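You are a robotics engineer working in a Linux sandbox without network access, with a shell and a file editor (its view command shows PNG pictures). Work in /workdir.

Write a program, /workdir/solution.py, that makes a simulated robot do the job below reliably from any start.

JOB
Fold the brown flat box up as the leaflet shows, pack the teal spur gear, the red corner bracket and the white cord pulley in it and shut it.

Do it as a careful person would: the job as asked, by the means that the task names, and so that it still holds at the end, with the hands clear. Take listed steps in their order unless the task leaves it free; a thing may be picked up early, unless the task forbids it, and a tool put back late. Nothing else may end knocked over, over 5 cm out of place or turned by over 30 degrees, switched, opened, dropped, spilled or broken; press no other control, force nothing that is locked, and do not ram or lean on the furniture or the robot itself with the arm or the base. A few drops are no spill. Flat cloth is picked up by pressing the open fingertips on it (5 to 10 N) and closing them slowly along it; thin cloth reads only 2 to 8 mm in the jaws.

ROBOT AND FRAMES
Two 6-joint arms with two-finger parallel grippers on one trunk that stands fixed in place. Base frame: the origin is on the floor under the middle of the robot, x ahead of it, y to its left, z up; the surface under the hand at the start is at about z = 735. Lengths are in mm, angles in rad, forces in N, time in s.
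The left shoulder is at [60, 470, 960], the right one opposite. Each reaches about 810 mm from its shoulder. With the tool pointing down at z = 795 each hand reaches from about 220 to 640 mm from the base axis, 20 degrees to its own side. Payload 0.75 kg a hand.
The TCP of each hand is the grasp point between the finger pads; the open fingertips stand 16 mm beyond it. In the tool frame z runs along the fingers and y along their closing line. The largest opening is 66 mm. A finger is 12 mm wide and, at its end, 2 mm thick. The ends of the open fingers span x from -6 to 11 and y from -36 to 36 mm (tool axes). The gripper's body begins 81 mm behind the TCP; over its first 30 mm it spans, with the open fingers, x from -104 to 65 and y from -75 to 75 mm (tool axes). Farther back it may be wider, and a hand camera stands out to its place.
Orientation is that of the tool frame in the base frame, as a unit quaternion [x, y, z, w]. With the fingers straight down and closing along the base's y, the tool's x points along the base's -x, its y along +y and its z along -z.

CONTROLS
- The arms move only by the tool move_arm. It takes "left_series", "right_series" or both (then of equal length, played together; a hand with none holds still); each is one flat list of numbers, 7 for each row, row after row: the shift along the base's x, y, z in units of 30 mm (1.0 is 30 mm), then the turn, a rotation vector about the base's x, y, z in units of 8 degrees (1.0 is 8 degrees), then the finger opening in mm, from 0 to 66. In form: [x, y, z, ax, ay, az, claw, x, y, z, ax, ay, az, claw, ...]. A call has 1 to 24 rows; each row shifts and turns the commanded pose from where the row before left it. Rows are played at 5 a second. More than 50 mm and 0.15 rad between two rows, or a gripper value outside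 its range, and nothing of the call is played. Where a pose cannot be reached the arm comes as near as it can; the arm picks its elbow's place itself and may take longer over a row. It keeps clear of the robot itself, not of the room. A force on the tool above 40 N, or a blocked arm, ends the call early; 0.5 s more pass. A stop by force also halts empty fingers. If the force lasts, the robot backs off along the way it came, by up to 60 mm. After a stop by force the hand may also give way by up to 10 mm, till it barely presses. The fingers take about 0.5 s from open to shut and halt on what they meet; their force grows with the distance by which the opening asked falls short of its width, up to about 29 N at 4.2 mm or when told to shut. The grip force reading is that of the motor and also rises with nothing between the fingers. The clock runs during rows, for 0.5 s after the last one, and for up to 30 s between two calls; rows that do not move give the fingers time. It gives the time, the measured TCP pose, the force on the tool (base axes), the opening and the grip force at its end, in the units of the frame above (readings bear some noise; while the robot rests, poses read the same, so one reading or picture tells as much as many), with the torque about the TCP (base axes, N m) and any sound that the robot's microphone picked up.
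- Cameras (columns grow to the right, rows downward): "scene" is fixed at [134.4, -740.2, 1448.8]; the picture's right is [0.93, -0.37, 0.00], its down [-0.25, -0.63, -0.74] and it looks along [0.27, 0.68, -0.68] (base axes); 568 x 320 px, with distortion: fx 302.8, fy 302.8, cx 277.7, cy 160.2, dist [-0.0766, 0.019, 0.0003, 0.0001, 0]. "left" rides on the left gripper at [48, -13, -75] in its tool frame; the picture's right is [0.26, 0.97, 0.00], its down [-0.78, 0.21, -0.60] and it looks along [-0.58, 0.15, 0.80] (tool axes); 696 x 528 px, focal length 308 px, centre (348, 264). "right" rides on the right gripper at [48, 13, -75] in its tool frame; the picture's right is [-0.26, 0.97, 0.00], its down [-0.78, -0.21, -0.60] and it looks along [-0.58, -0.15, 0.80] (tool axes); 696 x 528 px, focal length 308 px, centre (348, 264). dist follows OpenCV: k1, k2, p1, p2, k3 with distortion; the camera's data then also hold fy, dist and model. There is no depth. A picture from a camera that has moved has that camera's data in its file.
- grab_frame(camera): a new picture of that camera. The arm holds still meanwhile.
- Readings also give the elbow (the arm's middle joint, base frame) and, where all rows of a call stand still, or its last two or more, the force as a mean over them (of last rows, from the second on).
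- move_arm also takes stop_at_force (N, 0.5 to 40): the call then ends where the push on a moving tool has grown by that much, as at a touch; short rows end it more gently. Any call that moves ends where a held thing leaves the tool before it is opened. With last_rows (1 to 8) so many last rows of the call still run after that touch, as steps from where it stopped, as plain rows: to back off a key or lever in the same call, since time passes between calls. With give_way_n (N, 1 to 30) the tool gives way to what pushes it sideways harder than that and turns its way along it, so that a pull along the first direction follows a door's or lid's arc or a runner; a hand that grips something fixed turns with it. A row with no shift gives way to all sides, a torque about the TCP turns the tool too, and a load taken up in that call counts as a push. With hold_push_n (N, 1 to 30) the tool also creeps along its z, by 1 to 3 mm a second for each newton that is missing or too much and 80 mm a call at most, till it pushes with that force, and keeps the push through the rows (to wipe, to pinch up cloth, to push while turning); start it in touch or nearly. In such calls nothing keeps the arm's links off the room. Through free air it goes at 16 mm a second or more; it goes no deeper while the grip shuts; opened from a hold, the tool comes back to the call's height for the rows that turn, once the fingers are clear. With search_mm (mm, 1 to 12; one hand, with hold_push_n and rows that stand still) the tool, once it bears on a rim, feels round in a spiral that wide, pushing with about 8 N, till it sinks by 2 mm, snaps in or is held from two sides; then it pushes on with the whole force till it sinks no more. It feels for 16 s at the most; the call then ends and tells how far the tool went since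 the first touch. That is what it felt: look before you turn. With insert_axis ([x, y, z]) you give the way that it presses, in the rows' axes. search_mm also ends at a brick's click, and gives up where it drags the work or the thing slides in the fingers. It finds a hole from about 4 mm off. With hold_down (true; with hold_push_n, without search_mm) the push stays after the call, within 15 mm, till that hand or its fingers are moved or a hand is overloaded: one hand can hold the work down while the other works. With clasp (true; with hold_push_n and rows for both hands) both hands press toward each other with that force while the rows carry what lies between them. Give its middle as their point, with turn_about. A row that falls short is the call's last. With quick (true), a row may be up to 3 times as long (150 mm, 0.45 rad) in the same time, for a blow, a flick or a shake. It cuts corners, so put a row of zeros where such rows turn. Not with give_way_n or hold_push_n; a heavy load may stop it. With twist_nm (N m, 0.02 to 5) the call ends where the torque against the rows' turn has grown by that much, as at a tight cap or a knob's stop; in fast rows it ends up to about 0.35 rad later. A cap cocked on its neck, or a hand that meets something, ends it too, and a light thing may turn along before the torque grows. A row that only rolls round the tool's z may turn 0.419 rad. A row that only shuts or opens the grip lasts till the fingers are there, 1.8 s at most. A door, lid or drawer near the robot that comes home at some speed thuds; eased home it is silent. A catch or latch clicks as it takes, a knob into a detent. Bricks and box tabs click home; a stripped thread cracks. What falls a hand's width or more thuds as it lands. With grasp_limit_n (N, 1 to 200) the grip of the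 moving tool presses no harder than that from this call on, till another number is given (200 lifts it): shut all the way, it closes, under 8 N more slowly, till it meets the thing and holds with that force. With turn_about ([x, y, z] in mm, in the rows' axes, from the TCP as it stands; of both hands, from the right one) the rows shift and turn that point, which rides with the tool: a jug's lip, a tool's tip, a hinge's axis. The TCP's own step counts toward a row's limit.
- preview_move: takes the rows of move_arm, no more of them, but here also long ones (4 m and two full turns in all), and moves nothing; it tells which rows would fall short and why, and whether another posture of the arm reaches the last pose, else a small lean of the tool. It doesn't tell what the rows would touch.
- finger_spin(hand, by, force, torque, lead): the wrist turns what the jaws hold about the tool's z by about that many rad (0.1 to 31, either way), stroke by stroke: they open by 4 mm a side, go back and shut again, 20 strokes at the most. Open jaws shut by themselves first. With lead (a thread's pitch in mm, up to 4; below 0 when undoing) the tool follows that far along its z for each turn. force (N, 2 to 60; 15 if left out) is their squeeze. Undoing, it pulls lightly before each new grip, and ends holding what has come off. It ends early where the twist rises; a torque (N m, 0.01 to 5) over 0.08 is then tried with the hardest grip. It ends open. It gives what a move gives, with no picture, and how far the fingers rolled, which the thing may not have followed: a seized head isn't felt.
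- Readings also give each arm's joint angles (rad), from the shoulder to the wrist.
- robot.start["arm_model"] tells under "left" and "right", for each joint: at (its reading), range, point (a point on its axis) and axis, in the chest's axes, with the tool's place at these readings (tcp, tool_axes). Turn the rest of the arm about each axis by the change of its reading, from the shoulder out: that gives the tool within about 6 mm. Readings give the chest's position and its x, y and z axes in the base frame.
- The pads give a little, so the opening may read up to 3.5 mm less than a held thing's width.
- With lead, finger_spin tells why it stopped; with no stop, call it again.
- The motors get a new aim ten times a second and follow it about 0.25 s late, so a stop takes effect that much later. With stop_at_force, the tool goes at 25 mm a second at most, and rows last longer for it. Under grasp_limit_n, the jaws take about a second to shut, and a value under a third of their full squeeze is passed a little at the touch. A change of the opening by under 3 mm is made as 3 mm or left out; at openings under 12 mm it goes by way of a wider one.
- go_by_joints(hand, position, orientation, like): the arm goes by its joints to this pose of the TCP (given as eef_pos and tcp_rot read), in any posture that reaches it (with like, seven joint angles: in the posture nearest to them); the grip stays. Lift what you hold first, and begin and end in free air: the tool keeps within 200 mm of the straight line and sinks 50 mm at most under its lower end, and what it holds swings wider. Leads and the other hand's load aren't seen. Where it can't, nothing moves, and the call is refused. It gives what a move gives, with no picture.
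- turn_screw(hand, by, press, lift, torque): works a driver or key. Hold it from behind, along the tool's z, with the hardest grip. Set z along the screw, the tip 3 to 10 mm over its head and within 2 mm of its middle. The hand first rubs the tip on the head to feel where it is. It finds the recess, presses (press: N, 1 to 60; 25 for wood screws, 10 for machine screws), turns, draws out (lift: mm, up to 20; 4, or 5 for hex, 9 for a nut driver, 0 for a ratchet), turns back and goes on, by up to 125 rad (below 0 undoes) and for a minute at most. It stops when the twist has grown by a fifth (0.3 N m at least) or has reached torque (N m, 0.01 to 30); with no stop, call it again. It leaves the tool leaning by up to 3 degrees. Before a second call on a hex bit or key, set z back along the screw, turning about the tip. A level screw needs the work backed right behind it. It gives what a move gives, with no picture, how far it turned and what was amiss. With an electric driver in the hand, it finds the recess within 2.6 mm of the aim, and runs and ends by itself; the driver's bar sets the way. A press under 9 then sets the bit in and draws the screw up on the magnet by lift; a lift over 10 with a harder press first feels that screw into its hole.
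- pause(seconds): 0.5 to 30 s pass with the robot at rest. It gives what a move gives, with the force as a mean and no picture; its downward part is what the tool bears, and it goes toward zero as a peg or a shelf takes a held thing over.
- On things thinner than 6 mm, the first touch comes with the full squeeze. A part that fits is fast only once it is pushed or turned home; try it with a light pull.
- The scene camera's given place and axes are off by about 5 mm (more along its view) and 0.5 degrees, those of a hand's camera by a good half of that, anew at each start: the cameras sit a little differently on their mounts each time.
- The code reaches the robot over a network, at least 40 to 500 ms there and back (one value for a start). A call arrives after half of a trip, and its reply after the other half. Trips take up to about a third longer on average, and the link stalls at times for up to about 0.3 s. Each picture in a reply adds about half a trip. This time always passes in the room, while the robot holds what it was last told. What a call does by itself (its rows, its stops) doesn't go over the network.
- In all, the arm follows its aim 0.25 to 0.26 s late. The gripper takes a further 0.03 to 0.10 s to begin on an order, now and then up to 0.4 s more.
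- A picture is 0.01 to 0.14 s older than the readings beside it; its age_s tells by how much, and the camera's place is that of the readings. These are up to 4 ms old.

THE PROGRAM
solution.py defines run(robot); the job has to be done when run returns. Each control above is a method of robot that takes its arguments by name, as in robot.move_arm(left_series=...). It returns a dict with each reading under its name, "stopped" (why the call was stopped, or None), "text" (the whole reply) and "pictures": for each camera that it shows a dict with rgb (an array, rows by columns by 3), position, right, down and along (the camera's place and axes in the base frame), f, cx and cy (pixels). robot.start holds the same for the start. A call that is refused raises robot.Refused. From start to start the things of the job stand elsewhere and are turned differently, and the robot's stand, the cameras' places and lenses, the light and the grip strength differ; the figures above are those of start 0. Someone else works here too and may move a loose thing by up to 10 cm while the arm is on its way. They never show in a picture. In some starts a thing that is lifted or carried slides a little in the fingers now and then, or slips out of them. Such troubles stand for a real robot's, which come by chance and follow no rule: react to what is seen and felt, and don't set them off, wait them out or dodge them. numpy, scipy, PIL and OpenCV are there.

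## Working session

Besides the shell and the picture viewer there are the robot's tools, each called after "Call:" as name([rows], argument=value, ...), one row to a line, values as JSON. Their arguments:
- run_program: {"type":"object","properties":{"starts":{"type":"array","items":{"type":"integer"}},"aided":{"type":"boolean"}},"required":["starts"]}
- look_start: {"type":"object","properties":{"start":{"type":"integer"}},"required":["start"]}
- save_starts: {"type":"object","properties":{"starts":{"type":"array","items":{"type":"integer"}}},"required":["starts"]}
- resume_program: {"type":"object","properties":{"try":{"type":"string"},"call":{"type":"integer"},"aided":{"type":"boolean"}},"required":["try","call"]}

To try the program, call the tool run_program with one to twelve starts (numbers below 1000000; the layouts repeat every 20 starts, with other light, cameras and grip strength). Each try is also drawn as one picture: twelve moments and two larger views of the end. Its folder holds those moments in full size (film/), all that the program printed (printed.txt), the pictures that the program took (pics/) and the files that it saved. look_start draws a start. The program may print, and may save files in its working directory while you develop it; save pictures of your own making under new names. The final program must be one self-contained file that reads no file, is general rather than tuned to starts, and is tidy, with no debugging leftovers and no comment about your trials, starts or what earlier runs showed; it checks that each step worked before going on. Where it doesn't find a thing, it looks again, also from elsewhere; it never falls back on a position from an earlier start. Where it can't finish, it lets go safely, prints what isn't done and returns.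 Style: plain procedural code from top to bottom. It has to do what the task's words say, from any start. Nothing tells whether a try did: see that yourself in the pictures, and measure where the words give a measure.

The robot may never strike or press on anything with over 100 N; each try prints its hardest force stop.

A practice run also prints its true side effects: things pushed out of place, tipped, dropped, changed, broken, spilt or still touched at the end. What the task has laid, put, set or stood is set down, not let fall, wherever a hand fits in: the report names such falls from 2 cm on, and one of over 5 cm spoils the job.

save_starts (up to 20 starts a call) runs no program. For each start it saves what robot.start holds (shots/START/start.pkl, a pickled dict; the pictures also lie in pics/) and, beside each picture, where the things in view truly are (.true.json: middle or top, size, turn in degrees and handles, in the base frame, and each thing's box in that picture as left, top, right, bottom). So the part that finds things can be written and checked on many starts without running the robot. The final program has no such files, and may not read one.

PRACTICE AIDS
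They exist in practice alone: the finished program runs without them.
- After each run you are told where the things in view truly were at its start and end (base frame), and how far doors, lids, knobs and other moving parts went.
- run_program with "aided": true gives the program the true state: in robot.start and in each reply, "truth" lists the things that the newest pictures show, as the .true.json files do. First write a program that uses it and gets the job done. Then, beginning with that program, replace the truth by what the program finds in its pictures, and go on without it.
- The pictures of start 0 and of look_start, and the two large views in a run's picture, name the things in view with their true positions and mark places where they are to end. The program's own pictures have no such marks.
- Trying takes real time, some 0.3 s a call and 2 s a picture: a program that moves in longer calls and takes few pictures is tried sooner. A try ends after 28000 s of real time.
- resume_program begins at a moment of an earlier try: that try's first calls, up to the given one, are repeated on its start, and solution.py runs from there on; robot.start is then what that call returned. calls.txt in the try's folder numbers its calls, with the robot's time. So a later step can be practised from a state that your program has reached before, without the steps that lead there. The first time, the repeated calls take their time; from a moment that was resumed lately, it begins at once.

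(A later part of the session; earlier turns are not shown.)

Call:
run_program(starts=[40,42,44,45,47,48,50,51,53,57])

```text
start 40: the program ran to its end; ended at 1133 s after 473 calls; force stops 0; side effects: none; picture: runs/071_start40/film.png
truly, at the start (base frame, mm): brown flat box middle [399.0, -103.0, 736.0], turned -178.0 degrees; teal spur gear middle [566.0, 233.0, 743.0], turned -23.0 degrees; brown flat box inside top [399.0, -104.0, 738.0], turned -178.0 degrees; red corner bracket middle [398.0, 203.0, 743.0], turned -174.0 degrees; white cord pulley middle [473.0, 208.0, 743.0], turned -98.0 degrees; brown flat box right side middle [281.0, -107.0, 736.0], turned to 0.0 degrees (shut 90.0, open 0.0); brown flat box right front ear middle [277.0, 6.0, 736.0], turned to -0.0 degrees (shut 90.0, open 0.0); brown flat box front wall middle [395.0, 11.0, 736.0], turned to -0.0 degrees (shut 90.0, open 0.0); brown flat box right back ear middle [285.0, -219.0, 736.0], turned to 0.0 degrees (shut 90.0, open 0.0); brown flat box back wall middle [403.0, -216.0, 736.0], turned to -0.0 degrees (shut 90.0, open 0.0); brown flat box wall top middle [393.0, 40.0, 736.0], turned to -0.0 degrees (shut 90.0, open 0.0); brown flat box inner wall middle [392.0, 70.0, 736.0], turned to -0.0 degrees (shut 90.0, open 0.0); brown flat box left side middle [517.0, -98.0, 736.0], turned to 0.0 degrees (shut 90.0, open 0.0); brown flat box left front ear middle [513.0, 14.0, 736.0], turned to -0.0 degrees (shut 90.0, open 0.0); brown flat box left back ear middle [521.0, -211.0, 736.0], turned to 0.0 degrees (shut 90.0, open 0.0); brown flat box lid middle [407.0, -324.0, 736.0], turned to 0.0 degrees (shut 90.0, open 0.0)
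truly, at the end (base frame, mm): brown flat box right back ear middle [299.0, -82.0, 763.0], turned to 89.6 degrees (shut 90.0, open 0.0); brown flat box wall top middle [359.0, 85.0, 790.0], turned to 85.7 degrees (shut 90.0, open 0.0); brown flat box back wall middle [362.0, -86.0, 763.0], turned to 87.7 degrees (shut 90.0, open 0.0); brown flat box front wall middle [359.0, 89.0, 763.0], turned to 89.5 degrees (shut 90.0, open 0.0); brown flat box inner wall middle [359.0, 82.0, 764.0], turned to 93.5 degrees (shut 90.0, open 0.0); brown flat box lid flap middle [359.0, 77.0, 765.0], turned to 86.6 degrees (shut 90.0, open 0.0); brown flat box lid middle [360.0, -5.0, 788.0], turned to 93.2 degrees (shut 90.0, open 0.0); brown flat box right lid wing middle [275.0, -3.0, 768.0], turned to 93.9 degrees (shut 90.0, open 0.0); brown flat box right side middle [269.0, 1.0, 763.0], turned to 89.4 degrees (shut 90.0, open 0.0); brown flat box left lid wing middle [445.0, -1.0, 768.0], turned to 95.3 degrees (shut 90.0, open 0.0); brown flat box left side middle [452.0, 3.0, 763.0], turned to 89.4 degrees (shut 90.0, open 0.0)
truly, parts that move: brown flat box right side turns from 90 (shut) to 0 (open) degrees: 0 at the start, 0 to 145.8 on the way, 89.4 at the end; brown flat box right front ear turns from 90 (shut) to 0 (open) degrees: -0 at the start, -26.4 to 146.8 on the way, 89.6 at the end; brown flat box front wall turns from 90 (shut) to 0 (open) degrees: -0 at the start, -0.2 to 90.6 on the way, 89.5 at the end; brown flat box right back ear turns from 90 (shut) to 0 (open) degrees: 0 at the start, -26.4 to 146.8 on the way, 89.6 at the end; brown flat box back wall turns from 90 (shut) to 0 (open) degrees: -0 at the start, -1.7 to 90.5 on the way, 87.7 at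 the end; brown flat box wall top turns from 90 (shut) to 0 (open) degrees: -0 at the start, -0.1 to 86 on the way, 85.7 at the end; brown flat box inner wall turns from 90 (shut) to 0 (open) degrees: -0 at the start, -0 to 123.1 on the way, 93.5 at the end; brown flat box left side turns from 90 (shut) to 0 (open) degrees: 0 at the start, 0 to 147.2 on the way, 89.4 at the end
The box is folded, packed and shut.

start 42: the program ran to its end; ended at 1353 s after 491 calls; force stops 0; side effects: none; picture: runs/071_start42/film.png
truly, at the start (base frame, mm): brown flat box middle [450.0, -174.0, 736.0], turned 177.0 degrees; teal spur gear middle [376.0, 187.0, 743.0], turned -83.0 degrees; brown flat box inside top [450.0, -175.0, 738.0], turned 177.0 degrees; red corner bracket middle [464.0, 91.0, 743.0], turned -105.0 degrees; white cord pulley middle [568.0, 148.0, 743.0], turned 25.0 degrees; brown flat box right side middle [332.0, -168.0, 736.0], turned to 0.0 degrees (shut 90.0, open 0.0); brown flat box right front ear middle [337.0, -55.0, 736.0], turned to -0.0 degrees (shut 90.0, open 0.0); brown flat box front wall middle [455.0, -60.0, 736.0], turned to -0.0 degrees (shut 90.0, open 0.0); brown flat box wall top middle [457.0, -31.0, 736.0], turned to -0.0 degrees (shut 90.0, open 0.0); brown flat box right back ear middle [326.0, -280.0, 736.0], turned to 0.0 degrees (shut 90.0, open 0.0); brown flat box inner wall middle [458.0, -1.0, 736.0], turned to -0.0 degrees (shut 90.0, open 0.0); brown flat box back wall middle [444.0, -287.0, 736.0], turned to -0.0 degrees (shut 90.0, open 0.0); brown flat box left side middle [568.0, -179.0, 736.0], turned to 0.0 degrees (shut 90.0, open 0.0); brown flat box left front ear middle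 [573.0, -67.0, 736.0], turned to -0.0 degrees (shut 90.0, open 0.0); brown flat box right lid wing middle [331.0, -393.0, 736.0], turned to 0.0 degrees (shut 90.0, open 0.0); brown flat box left back ear middle [562.0, -292.0, 736.0], turned to 0.0 degrees (shut 90.0, open 0.0)
truly, at the end (base frame, mm): brown flat box back wall middle [368.0, -102.0, 763.0], turned to 87.7 degrees (shut 90.0, open 0.0); brown flat box wall top middle [367.0, 69.0, 789.0], turned to 93.9 degrees (shut 90.0, open 0.0); brown flat box front wall middle [367.0, 73.0, 763.0], turned to 89.5 degrees (shut 90.0, open 0.0); brown flat box inner wall middle [367.0, 66.0, 763.0], turned to 85.3 degrees (shut 90.0, open 0.0); brown flat box lid flap middle [367.0, 61.0, 764.0], turned to 86.3 degrees (shut 90.0, open 0.0); brown flat box lid middle [368.0, -21.0, 788.0], turned to 93.4 degrees (shut 90.0, open 0.0); brown flat box right lid wing middle [283.0, -19.0, 767.0], turned to 98.1 degrees (shut 90.0, open 0.0); brown flat box right side middle [276.0, -15.0, 763.0], turned to 89.8 degrees (shut 90.0, open 0.0); brown flat box left lid wing middle [452.0, -17.0, 767.0], turned to 97.4 degrees (shut 90.0, open 0.0); brown flat box left side middle [459.0, -13.0, 763.0], turned to 90.1 degrees (shut 90.0, open 0.0)
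truly, parts that move: brown flat box right side turns from 90 (shut) to 0 (open) degrees: 0 at the start, 0 to 146.1 on the way, 89.8 at the end; brown flat box right front ear turns from 90 (shut) to 0 (open) degrees: -0 at the start, -27.4 to 146.4 on the way, 89.6 at the end; brown flat box front wall turns from 90 (shut) to 0 (open) degrees: -0 at the start, -0.1 to 90.5 on the way, 89.5 at the end; brown flat box wall top turns from 90 (shut) to 0 (open) degrees: -0 at the start, -0.1 to 97.8 on the way, 93.9 at the end; brown flat box right back ear turns from 90 (shut) to 0 (open) degrees: 0 at the start, -27.3 to 146.3 on the way, 89.5 at the end; brown flat box inner wall turns from 90 (shut) to 0 (open) degrees: -0 at the start, -0 to 109.4 on the way, 85.3 at the end; brown flat box back wall turns from 90 (shut) to 0 (open) degrees: -0 at the start, -1.6 to 90.5 on the way, 87.7 at the end; brown flat box left side turns from 90 (shut) to 0 (open) degrees: 0 at the start, 0 to 150.1 on the way, 90.1 at the end
The box is folded, packed and shut.

start 44: the program ran to its end; ended at 1264 s after 528 calls; force stops 0; side effects: none; picture: runs/071_start44/film.png
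truly, at the start (base frame, mm): brown flat box middle [474.0, -172.0, 736.0], turned 160.0 degrees; teal spur gear middle [355.0, 204.0, 743.0], turned 53.0 degrees; brown flat box inside top [473.0, -174.0, 738.0], turned 160.0 degrees; red corner bracket middle [306.0, 21.0, 743.0], turned 19.0 degrees; white cord pulley middle [537.0, 82.0, 743.0], turned 159.0 degrees; brown flat box right back ear middle [324.0, -237.0, 736.0], turned to 0.0 degrees (shut 90.0, open 0.0); brown flat box right side middle [363.0, -131.0, 736.0], turned to 0.0 degrees (shut 90.0, open 0.0); brown flat box back wall middle [434.0, -279.0, 736.0], turned to -0.0 degrees (shut 90.0, open 0.0); brown flat box right lid wing middle [295.0, -345.0, 736.0], turned to 0.0 degrees (shut 90.0, open 0.0); brown flat box right front ear middle [403.0, -26.0, 736.0], turned to -0.0 degrees (shut 90.0, open 0.0); brown flat box lid middle [397.0, -380.0, 736.0], turned to 0.0 degrees (shut 90.0, open 0.0); brown flat box front wall middle [514.0, -66.0, 736.0], turned to -0.0 degrees (shut 90.0, open 0.0); brown flat box left back ear middle [545.0, -319.0, 736.0], turned to 0.0 degrees (shut 90.0, open 0.0); brown flat box left side middle [585.0, -214.0, 736.0], turned to 0.0 degrees (shut 90.0, open 0.0); brown flat box wall top middle [524.0, -38.0, 736.0], turned to -0.0 degrees (shut 90.0, open 0.0); brown flat box inner wall middle [534.0, -11.0, 736.0], turned to -0.0 degrees (shut 90.0, open 0.0)
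truly, at the end (base frame, mm): brown flat box right back ear middle [315.0, -99.0, 763.0], turned to 89.5 degrees (shut 90.0, open 0.0); brown flat box back wall middle [377.0, -104.0, 763.0], turned to 87.7 degrees (shut 90.0, open 0.0); brown flat box wall top middle [379.0, 68.0, 790.0], turned to 87.7 degrees (shut 90.0, open 0.0); brown flat box front wall middle [379.0, 71.0, 763.0], turned to 89.5 degrees (shut 90.0, open 0.0); brown flat box inner wall middle [379.0, 64.0, 764.0], turned to 91.5 degrees (shut 90.0, open 0.0); brown flat box lid flap middle [379.0, 59.0, 766.0], turned to 86.9 degrees (shut 90.0, open 0.0); brown flat box right lid wing middle [294.0, -19.0, 768.0], turned to 96.6 degrees (shut 90.0, open 0.0); brown flat box lid middle [378.0, -23.0, 789.0], turned to 92.9 degrees (shut 90.0, open 0.0); brown flat box right side middle [287.0, -15.0, 763.0], turned to 89.4 degrees (shut 90.0, open 0.0); brown flat box left lid wing middle [463.0, -21.0, 768.0], turned to 97.3 degrees (shut 90.0, open 0.0); brown flat box left side middle [470.0, -17.0, 763.0], turned to 89.4 degrees (shut 90.0, open 0.0)
truly, parts that move: brown flat box right back ear turns from 90 (shut) to 0 (open) degrees: 0 at the start, -24.2 to 146.4 on the way, 89.5 at the end; brown flat box right side turns from 90 (shut) to 0 (open) degrees: 0 at the start, 0 to 145.1 on the way, 89.4 at the end; brown flat box back wall turns from 90 (shut) to 0 (open) degrees: -0 at the start, -1.4 to 90.5 on the way, 87.7 at the end; brown flat box right lid wing turns from 90 (shut) to 0 (open) degrees: 0 at the start, -0.4 to 163 on the way, 96.6 at the end; brown flat box right front ear turns from 90 (shut) to 0 (open) degrees: -0 at the start, -24.3 to 147.1 on the way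, 89.6 at the end; brown flat box lid turns from 90 (shut) to 0 (open) degrees: 0 at the start, -0.6 to 92.9 on the way, 92.9 at the end; brown flat box front wall turns from 90 (shut) to 0 (open) degrees: -0 at the start, -0 to 90.5 on the way, 89.5 at the end; brown flat box left back ear turns from 90 (shut) to 0 (open) degrees: 0 at the start, -33.1 to 147.7 on the way, 89.5 at the end
The box is folded, packed and shut.

start 45: the program ran to its end; ended at 1344 s after 483 calls; force stops 0; side effects: none; picture: runs/071_start45/film.png
truly, at the start (base frame, mm): brown flat box middle [438.0, -76.0, 736.0], turned 179.0 degrees; teal spur gear middle [458.0, 176.0, 743.0], turned -166.0 degrees; brown flat box inside top [438.0, -78.0, 738.0], turned 179.0 degrees; red corner bracket middle [270.0, 116.0, 743.0], turned -14.0 degrees; white cord pulley middle [593.0, 210.0, 743.0], turned -149.0 degrees; brown flat box inner wall middle [441.0, 96.0, 736.0], turned to -0.0 degrees (shut 90.0, open 0.0); brown flat box wall top middle [441.0, 67.0, 736.0], turned to -0.0 degrees (shut 90.0, open 0.0); brown flat box right side middle [320.0, -74.0, 736.0], turned to 0.0 degrees (shut 90.0, open 0.0); brown flat box right back ear middle [319.0, -187.0, 736.0], turned to 0.0 degrees (shut 90.0, open 0.0); brown flat box right front ear middle [322.0, 38.0, 736.0], turned to -0.0 degrees (shut 90.0, open 0.0); brown flat box front wall middle [440.0, 37.0, 736.0], turned to -0.0 degrees (shut 90.0, open 0.0); brown flat box back wall middle [437.0, -190.0, 736.0], turned to -0.0 degrees (shut 90.0, open 0.0); brown flat box right lid wing middle [327.0, -299.0, 736.0], turned to 0.0 degrees (shut 90.0, open 0.0); brown flat box left front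 ear middle [558.0, 34.0, 736.0], turned to -0.0 degrees (shut 90.0, open 0.0); brown flat box lid middle [435.0, -298.0, 736.0], turned to 0.0 degrees (shut 90.0, open 0.0); brown flat box left side middle [557.0, -78.0, 736.0], turned to 0.0 degrees (shut 90.0, open 0.0)
truly, at the end (base frame, mm): brown flat box right back ear middle [310.0, -88.0, 763.0], turned to 89.6 degrees (shut 90.0, open 0.0); brown flat box wall top middle [376.0, 77.0, 790.0], turned to 85.3 degrees (shut 90.0, open 0.0); brown flat box back wall middle [372.0, -94.0, 763.0], turned to 87.7 degrees (shut 90.0, open 0.0); brown flat box front wall middle [376.0, 80.0, 763.0], turned to 89.5 degrees (shut 90.0, open 0.0); brown flat box inner wall middle [376.0, 73.0, 764.0], turned to 93.9 degrees (shut 90.0, open 0.0); brown flat box lid flap middle [376.0, 69.0, 763.0], turned to 86.2 degrees (shut 90.0, open 0.0); brown flat box lid middle [374.0, -14.0, 787.0], turned to 93.6 degrees (shut 90.0, open 0.0); brown flat box right lid wing middle [290.0, -9.0, 767.0], turned to 97.4 degrees (shut 90.0, open 0.0); brown flat box right side middle [282.0, -4.0, 763.0], turned to 89.5 degrees (shut 90.0, open 0.0); brown flat box left lid wing middle [459.0, -13.0, 767.0], turned to 96.7 degrees (shut 90.0, open 0.0); brown flat box left side middle [466.0, -9.0, 763.0], turned to 89.5 degrees (shut 90.0, open 0.0)
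truly, parts that move: brown flat box inner wall turns from 90 (shut) to 0 (open) degrees: -0 at the start, -0 to 121.9 on the way, 93.9 at the end; brown flat box wall top turns from 90 (shut) to 0 (open) degrees: -0 at the start, -0.1 to 85.6 on the way, 85.3 at the end; brown flat box right side turns from 90 (shut) to 0 (open) degrees: 0 at the start, 0 to 146.8 on the way, 89.5 at the end; brown flat box right back ear turns from 90 (shut) to 0 (open) degrees: 0 at the start, -27.9 to 147.1 on the way, 89.6 at the end; brown flat box right front ear turns from 90 (shut) to 0 (open) degrees: -0 at the start, -27.9 to 146.5 on the way, 89.6 at the end; brown flat box front wall turns from 90 (shut) to 0 (open) degrees: -0 at the start, -1.3 to 90.5 on the way, 89.5 at the end; brown flat box back wall turns from 90 (shut) to 0 (open) degrees: -0 at the start, -1.7 to 90.5 on the way, 87.7 at the end; brown flat box right lid wing turns from 90 (shut) to 0 (open) degrees: 0 at the start, 0 to 164 on the way, 97.4 at the end
The box is folded, packed and shut.

start 47: the program ran to its end; ended at 1419 s after 486 calls; force stops 0; side effects: none; picture: runs/071_start47/film.png
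truly, at the start (base frame, mm): brown flat box middle [448.0, -131.0, 736.0], turned 177.0 degrees; teal spur gear middle [629.0, 121.0, 743.0], turned -133.0 degrees; brown flat box inside top [448.0, -133.0, 738.0], turned 177.0 degrees; red corner bracket middle [435.0, 132.0, 743.0], turned 83.0 degrees; white cord pulley middle [323.0, 256.0, 743.0], turned 12.0 degrees; brown flat box right side middle [330.0, -126.0, 736.0], turned to 0.0 degrees (shut 90.0, open 0.0); brown flat box right front ear middle [335.0, -13.0, 736.0], turned to -0.0 degrees (shut 90.0, open 0.0); brown flat box right back ear middle [325.0, -238.0, 736.0], turned to 0.0 degrees (shut 90.0, open 0.0); brown flat box front wall middle [453.0, -18.0, 736.0], turned to -0.0 degrees (shut 90.0, open 0.0); brown flat box back wall middle [443.0, -244.0, 736.0], turned to -0.0 degrees (shut 90.0, open 0.0); brown flat box wall top middle [454.0, 12.0, 736.0], turned to -0.0 degrees (shut 90.0, open 0.0); brown flat box inner wall middle [456.0, 41.0, 736.0], turned to -0.0 degrees (shut 90.0, open 0.0); brown flat box left side middle [566.0, -137.0, 736.0], turned to 0.0 degrees (shut 90.0, open 0.0); brown flat box right lid wing middle [330.0, -351.0, 736.0], turned to 0.0 degrees (shut 90.0, open 0.0); brown flat box left front ear middle [571.0, -24.0, 736.0], turned to -0.0 degrees (shut 90.0, open 0.0); brown flat box lid middle [438.0, -352.0, 736.0], turned to 0.0 degrees (shut 90.0, open 0.0)
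truly, at the end (base frame, mm): brown flat box wall top middle [371.0, 83.0, 790.0], turned to 88.7 degrees (shut 90.0, open 0.0); brown flat box right back ear middle [315.0, -87.0, 763.0], turned to 89.5 degrees (shut 90.0, open 0.0); brown flat box back wall middle [377.0, -88.0, 763.0], turned to 87.7 degrees (shut 90.0, open 0.0); brown flat box front wall middle [371.0, 86.0, 763.0], turned to 89.5 degrees (shut 90.0, open 0.0); brown flat box inner wall middle [371.0, 79.0, 764.0], turned to 90.5 degrees (shut 90.0, open 0.0); brown flat box lid flap middle [371.0, 74.0, 764.0], turned to 86.5 degrees (shut 90.0, open 0.0); brown flat box right lid wing middle [287.0, -8.0, 767.0], turned to 89.4 degrees (shut 90.0, open 0.0); brown flat box lid middle [374.0, -8.0, 788.0], turned to 93.3 degrees (shut 90.0, open 0.0); brown flat box right side middle [282.0, -4.0, 763.0], turned to 89.4 degrees (shut 90.0, open 0.0); brown flat box left lid wing middle [460.0, -2.0, 767.0], turned to 93.5 degrees (shut 90.0, open 0.0); brown flat box left side middle [466.0, 3.0, 763.0], turned to 89.4 degrees (shut 90.0, open 0.0)
truly, parts that move: brown flat box right side turns from 90 (shut) to 0 (open) degrees: 0 at the start, 0 to 145.7 on the way, 89.4 at the end; brown flat box right front ear turns from 90 (shut) to 0 (open) degrees: -0 at the start, -26.2 to 146.4 on the way, 89.6 at the end; brown flat box right back ear turns from 90 (shut) to 0 (open) degrees: 0 at the start, -26.2 to 146.6 on the way, 89.5 at the end; brown flat box front wall turns from 90 (shut) to 0 (open) degrees: -0 at the start, -0.1 to 90.5 on the way, 89.5 at the end; brown flat box back wall turns from 90 (shut) to 0 (open) degrees: -0 at the start, -1.7 to 90.5 on the way, 87.7 at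 the end; brown flat box wall top turns from 90 (shut) to 0 (open) degrees: -0 at the start, -0.1 to 89.1 on the way, 88.7 at the end; brown flat box inner wall turns from 90 (shut) to 0 (open) degrees: -0 at the start, -0 to 119.3 on the way, 90.5 at the end; brown flat box left side turns from 90 (shut) to 0 (open) degrees: 0 at the start, 0 to 146.2 on the way, 89.4 at the end
The box is folded, packed and shut.

start 48: the program ran to its end; ended at 1353 s after 509 calls; force stops 0; side effects: none; picture: runs/071_start48/film.png
truly, at the start (base frame, mm): brown flat box middle [497.0, -9.0, 736.0], turned -174.0 degrees; teal spur gear middle [295.0, -21.0, 743.0], turned -14.0 degrees; brown flat box inside top [497.0, -10.0, 738.0], turned -174.0 degrees; red corner bracket middle [291.0, 161.0, 743.0], turned -66.0 degrees; white cord pulley middle [663.0, 177.0, 743.0], turned -174.0 degrees; brown flat box inner wall middle [478.0, 163.0, 736.0], turned to -0.0 degrees (shut 90.0, open 0.0); brown flat box right front ear middle [367.0, 90.0, 736.0], turned to -0.0 degrees (shut 90.0, open 0.0); brown flat box wall top middle [481.0, 134.0, 736.0], turned to -0.0 degrees (shut 90.0, open 0.0); brown flat box front wall middle [485.0, 104.0, 736.0], turned to -0.0 degrees (shut 90.0, open 0.0); brown flat box right side middle [380.0, -22.0, 736.0], turned to 0.0 degrees (shut 90.0, open 0.0); brown flat box right back ear middle [392.0, -133.0, 736.0], turned to 0.0 degrees (shut 90.0, open 0.0); brown flat box left front ear middle [602.0, 116.0, 736.0], turned to -0.0 degrees (shut 90.0, open 0.0); brown flat box right lid wing middle [415.0, -244.0, 736.0], turned to 0.0 degrees (shut 90.0, open 0.0); brown flat box back wall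 middle [509.0, -121.0, 736.0], turned to -0.0 degrees (shut 90.0, open 0.0); brown flat box left side middle [614.0, 4.0, 736.0], turned to 0.0 degrees (shut 90.0, open 0.0); brown flat box lid middle [521.0, -229.0, 736.0], turned to 0.0 degrees (shut 90.0, open 0.0)
truly, at the end (base frame, mm): brown flat box right back ear middle [315.0, -92.0, 763.0], turned to 89.5 degrees (shut 90.0, open 0.0); brown flat box wall top middle [381.0, 74.0, 790.0], turned to 89.6 degrees (shut 90.0, open 0.0); brown flat box back wall middle [378.0, -98.0, 763.0], turned to 87.7 degrees (shut 90.0, open 0.0); brown flat box front wall middle [381.0, 77.0, 763.0], turned to 89.5 degrees (shut 90.0, open 0.0); brown flat box inner wall middle [380.0, 70.0, 763.0], turned to 89.7 degrees (shut 90.0, open 0.0); brown flat box lid flap middle [380.0, 65.0, 763.0], turned to 86.0 degrees (shut 90.0, open 0.0); brown flat box lid middle [379.0, -17.0, 787.0], turned to 93.8 degrees (shut 90.0, open 0.0); brown flat box right lid wing middle [294.0, -13.0, 767.0], turned to 96.4 degrees (shut 90.0, open 0.0); brown flat box right side middle [287.0, -8.0, 763.0], turned to 89.5 degrees (shut 90.0, open 0.0); brown flat box left lid wing middle [464.0, -15.0, 767.0], turned to 95.4 degrees (shut 90.0, open 0.0); brown flat box left side middle [471.0, -11.0, 763.0], turned to 89.5 degrees (shut 90.0, open 0.0)
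truly, parts that move: brown flat box inner wall turns from 90 (shut) to 0 (open) degrees: -0 at the start, -0 to 123.4 on the way, 89.7 at the end; brown flat box right front ear turns from 90 (shut) to 0 (open) degrees: -0 at the start, -25.1 to 146.4 on the way, 89.6 at the end; brown flat box wall top turns from 90 (shut) to 0 (open) degrees: -0 at the start, -0.1 to 89.8 on the way, 89.6 at the end; brown flat box front wall turns from 90 (shut) to 0 (open) degrees: -0 at the start, -2.3 to 90.6 on the way, 89.5 at the end; brown flat box right side turns from 90 (shut) to 0 (open) degrees: 0 at the start, 0 to 145.3 on the way, 89.5 at the end; brown flat box right back ear turns from 90 (shut) to 0 (open) degrees: 0 at the start, -25.1 to 146.7 on the way, 89.5 at the end; brown flat box left front ear turns from 90 (shut) to 0 (open) degrees: -0 at the start, -31.6 to 147 on the way, 89.6 at the end; brown flat box right lid wing turns from 90 (shut) to 0 (open) degrees: 0 at the start, 0 to 162.6 on the way, 96.4 at the end
The box is folded, packed and shut.

start 50: the program ran to its end; ended at 1235 s after 451 calls; force stops 0; side effects: none; picture: runs/071_start50/film.png
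truly, at the start (base frame, mm): brown flat box middle [340.0, -31.0, 736.0], turned -168.0 degrees; teal spur gear middle [476.0, 249.0, 743.0], turned -40.0 degrees; brown flat box inside top [340.0, -33.0, 738.0], turned -168.0 degrees; red corner bracket middle [373.0, 292.0, 743.0], turned 169.0 degrees; white cord pulley middle [249.0, 208.0, 743.0], turned -43.0 degrees; brown flat box back wall middle [363.0, -142.0, 736.0], turned to -0.0 degrees (shut 90.0, open 0.0); brown flat box left side middle [455.0, -7.0, 736.0], turned to 0.0 degrees (shut 90.0, open 0.0); brown flat box front wall middle [316.0, 79.0, 736.0], turned to -0.0 degrees (shut 90.0, open 0.0); brown flat box right side middle [224.0, -56.0, 736.0], turned to 0.0 degrees (shut 90.0, open 0.0); brown flat box left back ear middle [479.0, -117.0, 736.0], turned to 0.0 degrees (shut 90.0, open 0.0); brown flat box wall top middle [310.0, 109.0, 736.0], turned to -0.0 degrees (shut 90.0, open 0.0); brown flat box right back ear middle [248.0, -166.0, 736.0], turned to 0.0 degrees (shut 90.0, open 0.0); brown flat box left front ear middle [432.0, 103.0, 736.0], turned to -0.0 degrees (shut 90.0, open 0.0); brown flat box right front ear middle [201.0, 54.0, 736.0], turned to -0.0 degrees (shut 90.0, open 0.0); brown flat box inner wall middle [304.0, 137.0, 736.0], turned to -0.0 degrees (shut 90.0, open 0.0); brown flat box lid middle [386.0, -248.0, 736.0], turned to 0.0 degrees (shut 90.0, open 0.0)
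truly, at the end (base frame, mm): brown flat box right back ear middle [312.0, -94.0, 763.0], turned to 89.5 degrees (shut 90.0, open 0.0); brown flat box back wall middle [375.0, -100.0, 763.0], turned to 87.7 degrees (shut 90.0, open 0.0); brown flat box wall top middle [378.0, 72.0, 789.0], turned to 90.6 degrees (shut 90.0, open 0.0); brown flat box front wall middle [378.0, 75.0, 763.0], turned to 89.5 degrees (shut 90.0, open 0.0); brown flat box inner wall middle [378.0, 68.0, 763.0], turned to 88.7 degrees (shut 90.0, open 0.0); brown flat box lid flap middle [378.0, 63.0, 763.0], turned to 85.9 degrees (shut 90.0, open 0.0); brown flat box lid middle [376.0, -19.0, 787.0], turned to 93.8 degrees (shut 90.0, open 0.0); brown flat box right lid wing middle [290.0, -14.0, 767.0], turned to 92.3 degrees (shut 90.0, open 0.0); brown flat box right side middle [285.0, -10.0, 763.0], turned to 89.5 degrees (shut 90.0, open 0.0); brown flat box left lid wing middle [462.0, -18.0, 767.0], turned to 92.9 degrees (shut 90.0, open 0.0); brown flat box left side middle [468.0, -14.0, 763.0], turned to 89.5 degrees (shut 90.0, open 0.0)
truly, parts that move: brown flat box back wall turns from 90 (shut) to 0 (open) degrees: -0 at the start, -2 to 90.5 on the way, 87.7 at the end; brown flat box left side turns from 90 (shut) to 0 (open) degrees: 0 at the start, 0 to 147 on the way, 89.5 at the end; brown flat box front wall turns from 90 (shut) to 0 (open) degrees: -0 at the start, -0.8 to 90.5 on the way, 89.5 at the end; brown flat box right side turns from 90 (shut) to 0 (open) degrees: 0 at the start, 0 to 145.5 on the way, 89.5 at the end; brown flat box left back ear turns from 90 (shut) to 0 (open) degrees: 0 at the start, -28.1 to 147.3 on the way, 89.5 at the end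; brown flat box wall top turns from 90 (shut) to 0 (open) degrees: -0 at the start, -0.2 to 90.8 on the way, 90.6 at the end; brown flat box right back ear turns from 90 (shut) to 0 (open) degrees: 0 at the start, -25.4 to 145.9 on the way, 89.5 at the end; brown flat box left front ear turns from 90 (shut) to 0 (open) degrees: -0 at the start, -28.2 to 146.8 on the way, 89.6 at the end
The box is folded, packed and shut.

start 51: the program ran to its end; ended at 1369 s after 513 calls; force stops 0; side effects: none; picture: runs/071_start51/film.png
truly, at the start (base frame, mm): brown flat box middle [416.0, -62.0, 736.0], turned 148.0 degrees; teal spur gear middle [484.0, 189.0, 743.0], turned -175.0 degrees; brown flat box inside top [415.0, -64.0, 738.0], turned 148.0 degrees; red corner bracket middle [310.0, 229.0, 743.0], turned 118.0 degrees; white cord pulley middle [400.0, 186.0, 743.0], turned 27.0 degrees; brown flat box back wall middle [356.0, -158.0, 736.0], turned to -0.0 degrees (shut 90.0, open 0.0); brown flat box right back ear middle [256.0, -95.0, 736.0], turned to 0.0 degrees (shut 90.0, open 0.0); brown flat box right side middle [316.0, 0.0, 736.0], turned to 0.0 degrees (shut 90.0, open 0.0); brown flat box lid middle [299.0, -250.0, 736.0], turned to -0.0 degrees (shut 90.0, open 0.0); brown flat box right lid wing middle [206.0, -196.0, 736.0], turned to 0.0 degrees (shut 90.0, open 0.0); brown flat box left back ear middle [456.0, -220.0, 736.0], turned to 0.0 degrees (shut 90.0, open 0.0); brown flat box left side middle [516.0, -125.0, 736.0], turned to -0.0 degrees (shut 90.0, open 0.0); brown flat box left lid wing middle [388.0, -310.0, 736.0], turned to 0.0 degrees (shut 90.0, open 0.0); brown flat box right front ear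 middle [375.0, 96.0, 736.0], turned to -0.0 degrees (shut 90.0, open 0.0); brown flat box front wall middle [476.0, 34.0, 736.0], turned to -0.0 degrees (shut 90.0, open 0.0); brown flat box lid flap middle [244.0, -338.0, 736.0], turned to 0.0 degrees (shut 90.0, open 0.0)
truly, at the end (base frame, mm): brown flat box right back ear middle [305.0, -94.0, 763.0], turned to 89.5 degrees (shut 90.0, open 0.0); brown flat box wall top middle [370.0, 73.0, 789.0], turned to 94.0 degrees (shut 90.0, open 0.0); brown flat box back wall middle [368.0, -99.0, 763.0], turned to 87.7 degrees (shut 90.0, open 0.0); brown flat box front wall middle [370.0, 76.0, 763.0], turned to 89.5 degrees (shut 90.0, open 0.0); brown flat box inner wall middle [370.0, 69.0, 763.0], turned to 85.3 degrees (shut 90.0, open 0.0); brown flat box lid flap middle [369.0, 64.0, 763.0], turned to 86.0 degrees (shut 90.0, open 0.0); brown flat box lid middle [368.0, -18.0, 787.0], turned to 93.8 degrees (shut 90.0, open 0.0); brown flat box right lid wing middle [284.0, -14.0, 767.0], turned to 98.0 degrees (shut 90.0, open 0.0); brown flat box right side middle [277.0, -10.0, 763.0], turned to 89.8 degrees (shut 90.0, open 0.0); brown flat box left lid wing middle [453.0, -16.0, 767.0], turned to 95.8 degrees (shut 90.0, open 0.0); brown flat box left side middle [460.0, -12.0, 763.0], turned to 89.8 degrees (shut 90.0, open 0.0)
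truly, parts that move: brown flat box back wall turns from 90 (shut) to 0 (open) degrees: -0 at the start, -2.4 to 90.5 on the way, 87.7 at the end; brown flat box right back ear turns from 90 (shut) to 0 (open) degrees: 0 at the start, -25.3 to 146.4 on the way, 89.5 at the end; brown flat box right side turns from 90 (shut) to 0 (open) degrees: 0 at the start, 0 to 145.5 on the way, 89.8 at the end; brown flat box lid turns from 90 (shut) to 0 (open) degrees: -0 at the start, -0.7 to 93.8 on the way, 93.8 at the end; brown flat box right lid wing turns from 90 (shut) to 0 (open) degrees: 0 at the start, 0 to 165.3 on the way, 98 at the end; brown flat box left back ear turns from 90 (shut) to 0 (open) degrees: 0 at the start, -35.4 to 147.1 on the way, 89.5 at the end; brown flat box left side turns from 90 (shut) to 0 (open) degrees: -0 at the start, -0 to 148.6 on the way, 89.8 at the end; brown flat box left lid wing turns from 90 (shut) to 0 (open) degrees: 0 at the start, -0.2 to 161.7 on the way, 95.8 at the end
The box is folded, packed and shut.

start 53: the program ran to its end; ended at 1277 s after 482 calls; force stops 0; side effects: none; picture: runs/071_start53/film.png
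truly, at the start (base frame, mm): brown flat box middle [414.0, -66.0, 736.0], turned 144.0 degrees; teal spur gear middle [417.0, 180.0, 743.0], turned 139.0 degrees; brown flat box inside top [413.0, -68.0, 738.0], turned 144.0 degrees; red corner bracket middle [404.0, 273.0, 743.0], turned 131.0 degrees; white cord pulley middle [273.0, 159.0, 743.0], turned 113.0 degrees; brown flat box back wall middle [346.0, -158.0, 736.0], turned to -0.0 degrees (shut 90.0, open 0.0); brown flat box right side middle [319.0, 4.0, 736.0], turned to 0.0 degrees (shut 90.0, open 0.0); brown flat box lid middle [282.0, -244.0, 736.0], turned to -0.0 degrees (shut 90.0, open 0.0); brown flat box left back ear middle [442.0, -227.0, 736.0], turned to 0.0 degrees (shut 90.0, open 0.0); brown flat box left side middle [509.0, -137.0, 736.0], turned to -0.0 degrees (shut 90.0, open 0.0); brown flat box front wall middle [481.0, 25.0, 736.0], turned to -0.0 degrees (shut 90.0, open 0.0); brown flat box left lid wing middle [367.0, -311.0, 736.0], turned to 0.0 degrees (shut 90.0, open 0.0); brown flat box right front ear middle [386.0, 94.0, 736.0], turned to -0.0 degrees (shut 90.0, open 0.0); brown flat box wall top middle [499.0, 49.0, 736.0], turned to -0.0 degrees (shut 90.0, open 0.0); brown flat box inner wall middle [516.0, 72.0, 736.0], turned to -0.0 degrees (shut 90.0, open 0.0); brown flat box left front ear middle [575.0, -46.0, 736.0], turned to -0.0 degrees (shut 90.0, open 0.0)
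truly, at the end (base frame, mm): brown flat box right back ear middle [307.0, -89.0, 763.0], turned to 89.5 degrees (shut 90.0, open 0.0); brown flat box wall top middle [368.0, 79.0, 790.0], turned to 90.4 degrees (shut 90.0, open 0.0); brown flat box back wall middle [369.0, -92.0, 763.0], turned to 87.7 degrees (shut 90.0, open 0.0); brown flat box front wall middle [368.0, 82.0, 763.0], turned to 89.5 degrees (shut 90.0, open 0.0); brown flat box inner wall middle [368.0, 75.0, 763.0], turned to 88.9 degrees (shut 90.0, open 0.0); brown flat box lid flap middle [368.0, 70.0, 764.0], turned to 86.2 degrees (shut 90.0, open 0.0); brown flat box lid middle [368.0, -12.0, 788.0], turned to 93.6 degrees (shut 90.0, open 0.0); brown flat box right lid wing middle [284.0, -10.0, 767.0], turned to 96.6 degrees (shut 90.0, open 0.0); brown flat box right side middle [277.0, -6.0, 763.0], turned to 89.5 degrees (shut 90.0, open 0.0); brown flat box left lid wing middle [453.0, -8.0, 767.0], turned to 95.5 degrees (shut 90.0, open 0.0); brown flat box left side middle [460.0, -4.0, 763.0], turned to 89.5 degrees (shut 90.0, open 0.0)
truly, parts that move: brown flat box back wall turns from 90 (shut) to 0 (open) degrees: -0 at the start, -1.4 to 90.5 on the way, 87.7 at the end; brown flat box right side turns from 90 (shut) to 0 (open) degrees: 0 at the start, 0 to 145.4 on the way, 89.5 at the end; brown flat box lid turns from 90 (shut) to 0 (open) degrees: -0 at the start, -0.4 to 93.6 on the way, 93.6 at the end; brown flat box left back ear turns from 90 (shut) to 0 (open) degrees: 0 at the start, -29.8 to 146.6 on the way, 89.5 at the end; brown flat box left side turns from 90 (shut) to 0 (open) degrees: -0 at the start, -0 to 147.3 on the way, 89.5 at the end; brown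 flat box front wall turns from 90 (shut) to 0 (open) degrees: -0 at the start, -1.8 to 90.5 on the way, 89.5 at the end; brown flat box left lid wing turns from 90 (shut) to 0 (open) degrees: 0 at the start, 0 to 164.6 on the way, 95.5 at the end; brown flat box right front ear turns from 90 (shut) to 0 (open) degrees: -0 at the start, -25.4 to 146.7 on the way, 89.6 at the end
The box is folded, packed and shut.

start 57: the program ran to its end; ended at 1232 s after 504 calls; force stops 0; side effects: none; picture: runs/071_start57/film.png
truly, at the start (base frame, mm): brown flat box middle [413.0, -158.0, 736.0], turned 151.0 degrees; teal spur gear middle [469.0, 140.0, 743.0], turned 29.0 degrees; brown flat box inside top [412.0, -160.0, 738.0], turned 151.0 degrees; red corner bracket middle [257.0, 184.0, 743.0], turned 136.0 degrees; white cord pulley middle [305.0, 79.0, 743.0], turned -4.0 degrees; brown flat box right side middle [310.0, -100.0, 736.0], turned to 0.0 degrees (shut 90.0, open 0.0); brown flat box right back ear middle [255.0, -198.0, 736.0], turned to 0.0 degrees (shut 90.0, open 0.0); brown flat box right front ear middle [365.0, -2.0, 736.0], turned to -0.0 degrees (shut 90.0, open 0.0); brown flat box back wall middle [357.0, -257.0, 736.0], turned to -0.0 degrees (shut 90.0, open 0.0); brown flat box front wall middle [468.0, -59.0, 736.0], turned to -0.0 degrees (shut 90.0, open 0.0); brown flat box wall top middle [483.0, -33.0, 736.0], turned to -0.0 degrees (shut 90.0, open 0.0); brown flat box left side middle [516.0, -216.0, 736.0], turned to 0.0 degrees (shut 90.0, open 0.0); brown flat box right lid wing middle [208.0, -301.0, 736.0], turned to 0.0 degrees (shut 90.0, open 0.0); brown flat box inner wall middle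 [497.0, -8.0, 736.0], turned to -0.0 degrees (shut 90.0, open 0.0); brown flat box lid middle [304.0, -351.0, 736.0], turned to 0.0 degrees (shut 90.0, open 0.0); brown flat box left back ear middle [460.0, -314.0, 736.0], turned to 0.0 degrees (shut 90.0, open 0.0)
truly, at the end (base frame, mm): brown flat box right back ear middle [306.0, -86.0, 763.0], turned to 89.5 degrees (shut 90.0, open 0.0); brown flat box wall top middle [371.0, 81.0, 790.0], turned to 87.1 degrees (shut 90.0, open 0.0); brown flat box back wall middle [368.0, -91.0, 763.0], turned to 87.7 degrees (shut 90.0, open 0.0); brown flat box front wall middle [371.0, 84.0, 763.0], turned to 89.5 degrees (shut 90.0, open 0.0); brown flat box inner wall middle [371.0, 77.0, 764.0], turned to 92.1 degrees (shut 90.0, open 0.0); brown flat box lid flap middle [370.0, 72.0, 765.0], turned to 86.6 degrees (shut 90.0, open 0.0); brown flat box lid middle [369.0, -10.0, 788.0], turned to 93.1 degrees (shut 90.0, open 0.0); brown flat box right lid wing middle [283.0, -6.0, 768.0], turned to 92.6 degrees (shut 90.0, open 0.0); brown flat box right side middle [278.0, -2.0, 763.0], turned to 89.4 degrees (shut 90.0, open 0.0); brown flat box left lid wing middle [454.0, -8.0, 768.0], turned to 95.7 degrees (shut 90.0, open 0.0); brown flat box left side middle [461.0, -4.0, 763.0], turned to 89.4 degrees (shut 90.0, open 0.0); box leaflet middle [700.0, -288.0, 868.0], turned -101.0 degrees
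truly, parts that move: brown flat box right side turns from 90 (shut) to 0 (open) degrees: 0 at the start, 0 to 145.5 on the way, 89.4 at the end; brown flat box right back ear turns from 90 (shut) to 0 (open) degrees: 0 at the start, -25.4 to 146.8 on the way, 89.5 at the end; brown flat box right front ear turns from 90 (shut) to 0 (open) degrees: -0 at the start, -25.4 to 146.6 on the way, 89.6 at the end; brown flat box back wall turns from 90 (shut) to 0 (open) degrees: -0 at the start, -1.9 to 90.5 on the way, 87.7 at the end; brown flat box front wall turns from 90 (shut) to 0 (open) degrees: -0 at the start, -1.6 to 90.5 on the way, 89.5 at the end; brown flat box wall top turns from 90 (shut) to 0 (open) degrees: -0 at the start, -0.1 to 87.3 on the way, 87.1 at the end; brown flat box left side turns from 90 (shut) to 0 (open) degrees: 0 at the start, 0 to 148.4 on the way, 89.4 at the end; brown flat box right lid wing turns from 90 (shut) to 0 (open) degrees: 0 at the start, 0 to 160.5 on the way, 92.6 at the end
The box is folded, packed and shut.
```

```bash
cd /workdir; cat > dev/ends.py <<'E'
import sys,glob,cv2,numpy as np
run=sys.argv[1];A=[];B=[]
for d in sorted(glob.glob(f'/workdir/runs/{run}_start*')):
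    P=sorted(glob.glob(d+'/pics/*_left.png'));best=None
    def has(p):
        b,g,r=np.moveaxis(cv2.imread(p).astype(float),2,0)
        return ((r>2*g)&(r>40)&(b>.8*g)).sum()>500
    for p in P[::-1]:
        if has(p): best=p;break
    a=cv2.resize(cv2.imread(best),(330,250),interpolation=cv2.INTER_AREA);b=cv2.resize(cv2.imread(P[-1]),(330,250),interpolation=cv2.INTER_AREA)
    cv2.putText(a,d.split('start')[1],(5,22),0,.8,(0,255,255),2);A.append(np.vstack([a,b]))
    print(d.split('/')[-1],open(d+'/printed.txt').read().strip().replace('\n',' / ')[:150])
n=(len(A)+1)//2;A+=[A[0]*0]*(2*n-len(A))
cv2.imwrite('/workdir/tmp/s.png',np.clip(np.vstack([np.hstack(A[:n]),np.hstack(A[n:])])*1.3,0,255))
E
python3 dev/ends.py 071
```

```text
071_start40 The box is folded, packed and shut.
071_start42 The box is folded, packed and shut.
071_start44 The box is folded, packed and shut.
071_start45 The box is folded, packed and shut.
071_start47 The box is folded, packed and shut.
071_start48 The box is folded, packed and shut.
071_start50 The box is folded, packed and shut.
071_start51 The box is folded, packed and shut.
071_start53 The box is folded, packed and shut.
071_start57 The box is folded, packed and shut.[ WARN:0@0.735] global loadsave.cpp:1063 imwrite_ Unsupported depth image for selected encoder is fallbacked to CV_8U.
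```

View /workdir/tmp/s.png

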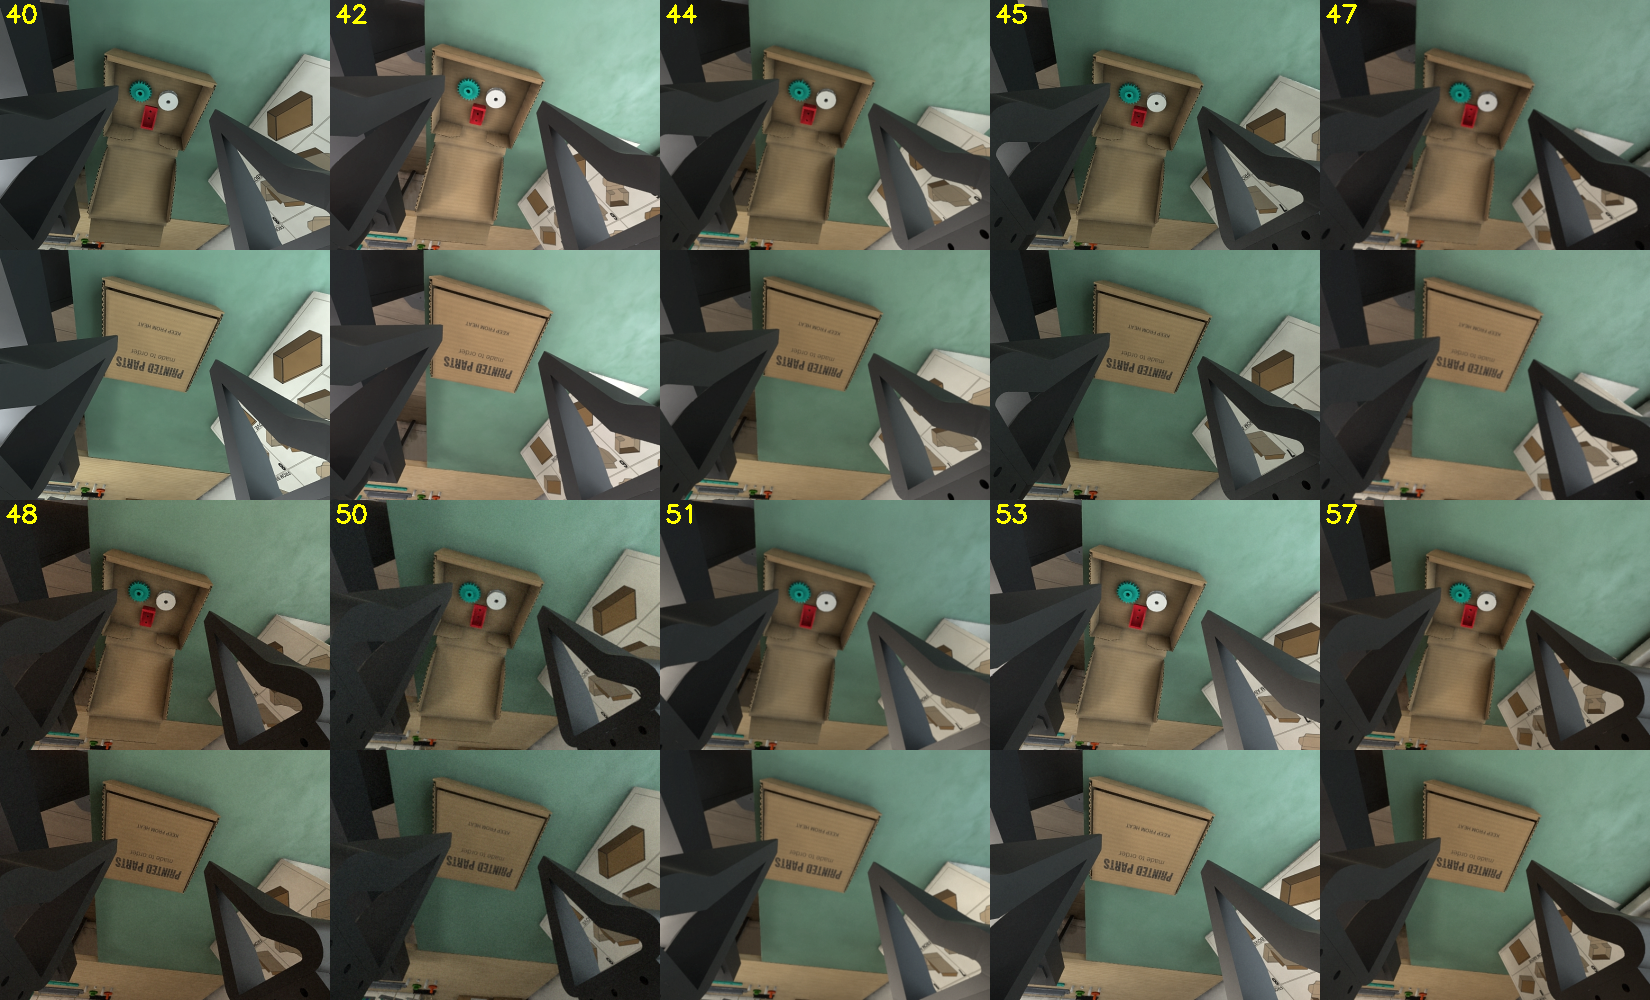

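```bash
cd /workdir && cmp solution.py tmp/final_v4.py && grep -n -i -E "#.*(run [0-9]|start [0-9]|trial|earlier|tried|debug|todo|layout)|(trial|layout|debug|TODO)" solution.py | head; echo ---; head -24 solution.py | cut -c1-130; echo ---; grep -n "print(" solution.py; python3 -m pyflakes solution.py 2>&1 | head -5; grep -c '"""' solution.py; grep -n "^import\|^from" solution.py
```

```text
213:    todo = []
219:        todo += [{h: blend(a, b, k / count) for h, (a, b) in legs.items()} for k in range(1, count + 1)]
220:    todo += todo[-1:] * wait
221:    while todo:
222:        rows, todo = todo[:24], todo[24:]
231:            todo = [{**S.aim, **row} for row in rows[done - 1:done] * 3 + rows[done:] + todo]
236:                    S.aim[h] = aim(where(h), true_tool(h, read_angles(h), S.x)[1], todo[0][h][2])
---
"""Fold the flat mailer box, pack the three parts in it and shut it.

Lengths are in mm, forces in N.  Angles are in degrees where a step names them and in rad in the
estimate.  The box frame lies on the table under the middle of the box's floor: Y points to the
front wall, X to the side that is far from the robot, Z up.
"""
import re
from contextlib import suppress
from types import SimpleNamespace

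import cv2
import numpy as np
from scipy.ndimage import map_coordinates
from scipy.spatial.transform import Rotation

S = SimpleNamespace()  # all that the program knows, filled in by begin()
HANDS = ('left', 'right')
TABLE = 735.0
DEG = np.pi / 180

# ---------------------------------------------------------------- geometry of the arms

MIRROR = {'left': -1.0, 'right': 1.0}
SHOULDER = {'left': np.array([60.0, 470, 960]), 'right': np.array([60.0, -470, 960])}
---
941:        print('Trouble:', trouble)
1653:            print('Trouble:', trouble)
1664:            print('Not done:', '; '.join(task for task, _ in STEPS[done:]))
1666:    print('The box is folded, packed and shut.')
python3.13: No module named pyflakes
91
7:import re
8:from contextlib import suppress
9:from types import SimpleNamespace
11:import cv2
12:import numpy as np
13:from scipy.ndimage import map_coordinates
14:from scipy.spatial.transform import Rotation
```

Call:
run_program(starts=[41,43,46,49,52,54,55,56,58,59])

```text
start 41: the simulator could not run this start; take another

start 43: the simulator could not run this start; take another

start 46: the simulator could not run this start; take another

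start 49: the simulator could not run this start; take another

start 52: the simulator could not run this start; take another

start 54: the simulator could not run this start; take another

start 55: the simulator could not run this start; take another

start 56: the simulator could not run this start; take another

start 58: the simulator could not run this start; take another

start 59: the simulator could not run this start; take another
```

```bash
cd /workdir && df -h . /tmp | cat; du -sh runs tmp shots 2>/dev/null; ls -d runs/07[12]* | tr '\n' ' '; ls -la runs/072_start41 2>/dev/null | head; free -g | head -2; cmp solution.py tmp/final_v4.py && python3 -c "import ast;ast.parse(open('solution.py').read());print('parses')"
```

```text
Filesystem      Size  Used Avail Use% Mounted on
/dev/vda        252G   15G   67G  18% /
/dev/vda        252G   15G   67G  18% /
13G	runs
16M	tmp
230M	shots
runs/071_start40 runs/071_start42 runs/071_start44 runs/071_start45 runs/071_start47 runs/071_start48 runs/071_start50 runs/071_start51 runs/071_start53 runs/071_start57 runs/072_start41 runs/072_start43 runs/072_start46 runs/072_start49 runs/072_start52 runs/072_start54 runs/072_start55 runs/072_start56 runs/072_start58 runs/072_start59 total 108
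drwxr-xr-x   4 agent agent  4096 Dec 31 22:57 .
drwxr-xr-x 165 agent agent  4096 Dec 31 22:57 ..
drwxr-xr-x   2 agent agent 20480 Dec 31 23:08 .link
drwxr-xr-x   2 agent agent  4096 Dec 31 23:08 pics
-rw-r--r--   1 agent agent     0 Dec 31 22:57 printed.txt
-rw-r--r--   1 agent agent 74598 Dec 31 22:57 solution.py
               total        used        free      shared  buff/cache   available
Mem:               3           0           3           0           0           3
parses
```

```bash
cd /workdir && for d in runs/072_start*; do echo -n "$(basename $d): $(ls $d/pics | grep -c png) pics, last $(ls -t --time-style=+%T -l $d/pics | sed -n 2p | awk '{print $6,$7}'); printed $(wc -c < $d/printed.txt) | "; done; echo
```

```text
072_start41: 47 pics, last 00:00:00 000_left.json; printed 0 | 072_start43: 59 pics, last 00:00:00 000_left.json; printed 0 | 072_start46: 61 pics, last 00:00:00 000_left.json; printed 0 | 072_start49: 56 pics, last 00:00:00 000_left.json; printed 0 | 072_start52: 53 pics, last 00:00:00 000_left.json; printed 0 | 072_start54: 62 pics, last 00:00:00 000_left.json; printed 0 | 072_start55: 58 pics, last 00:00:00 000_left.json; printed 0 | 072_start56: 47 pics, last 00:00:00 000_left.json; printed 0 | 072_start58: 63 pics, last 00:00:00 000_left.json; printed 0 | 072_start59: 62 pics, last 00:00:00 000_left.json; printed 0 | 
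```

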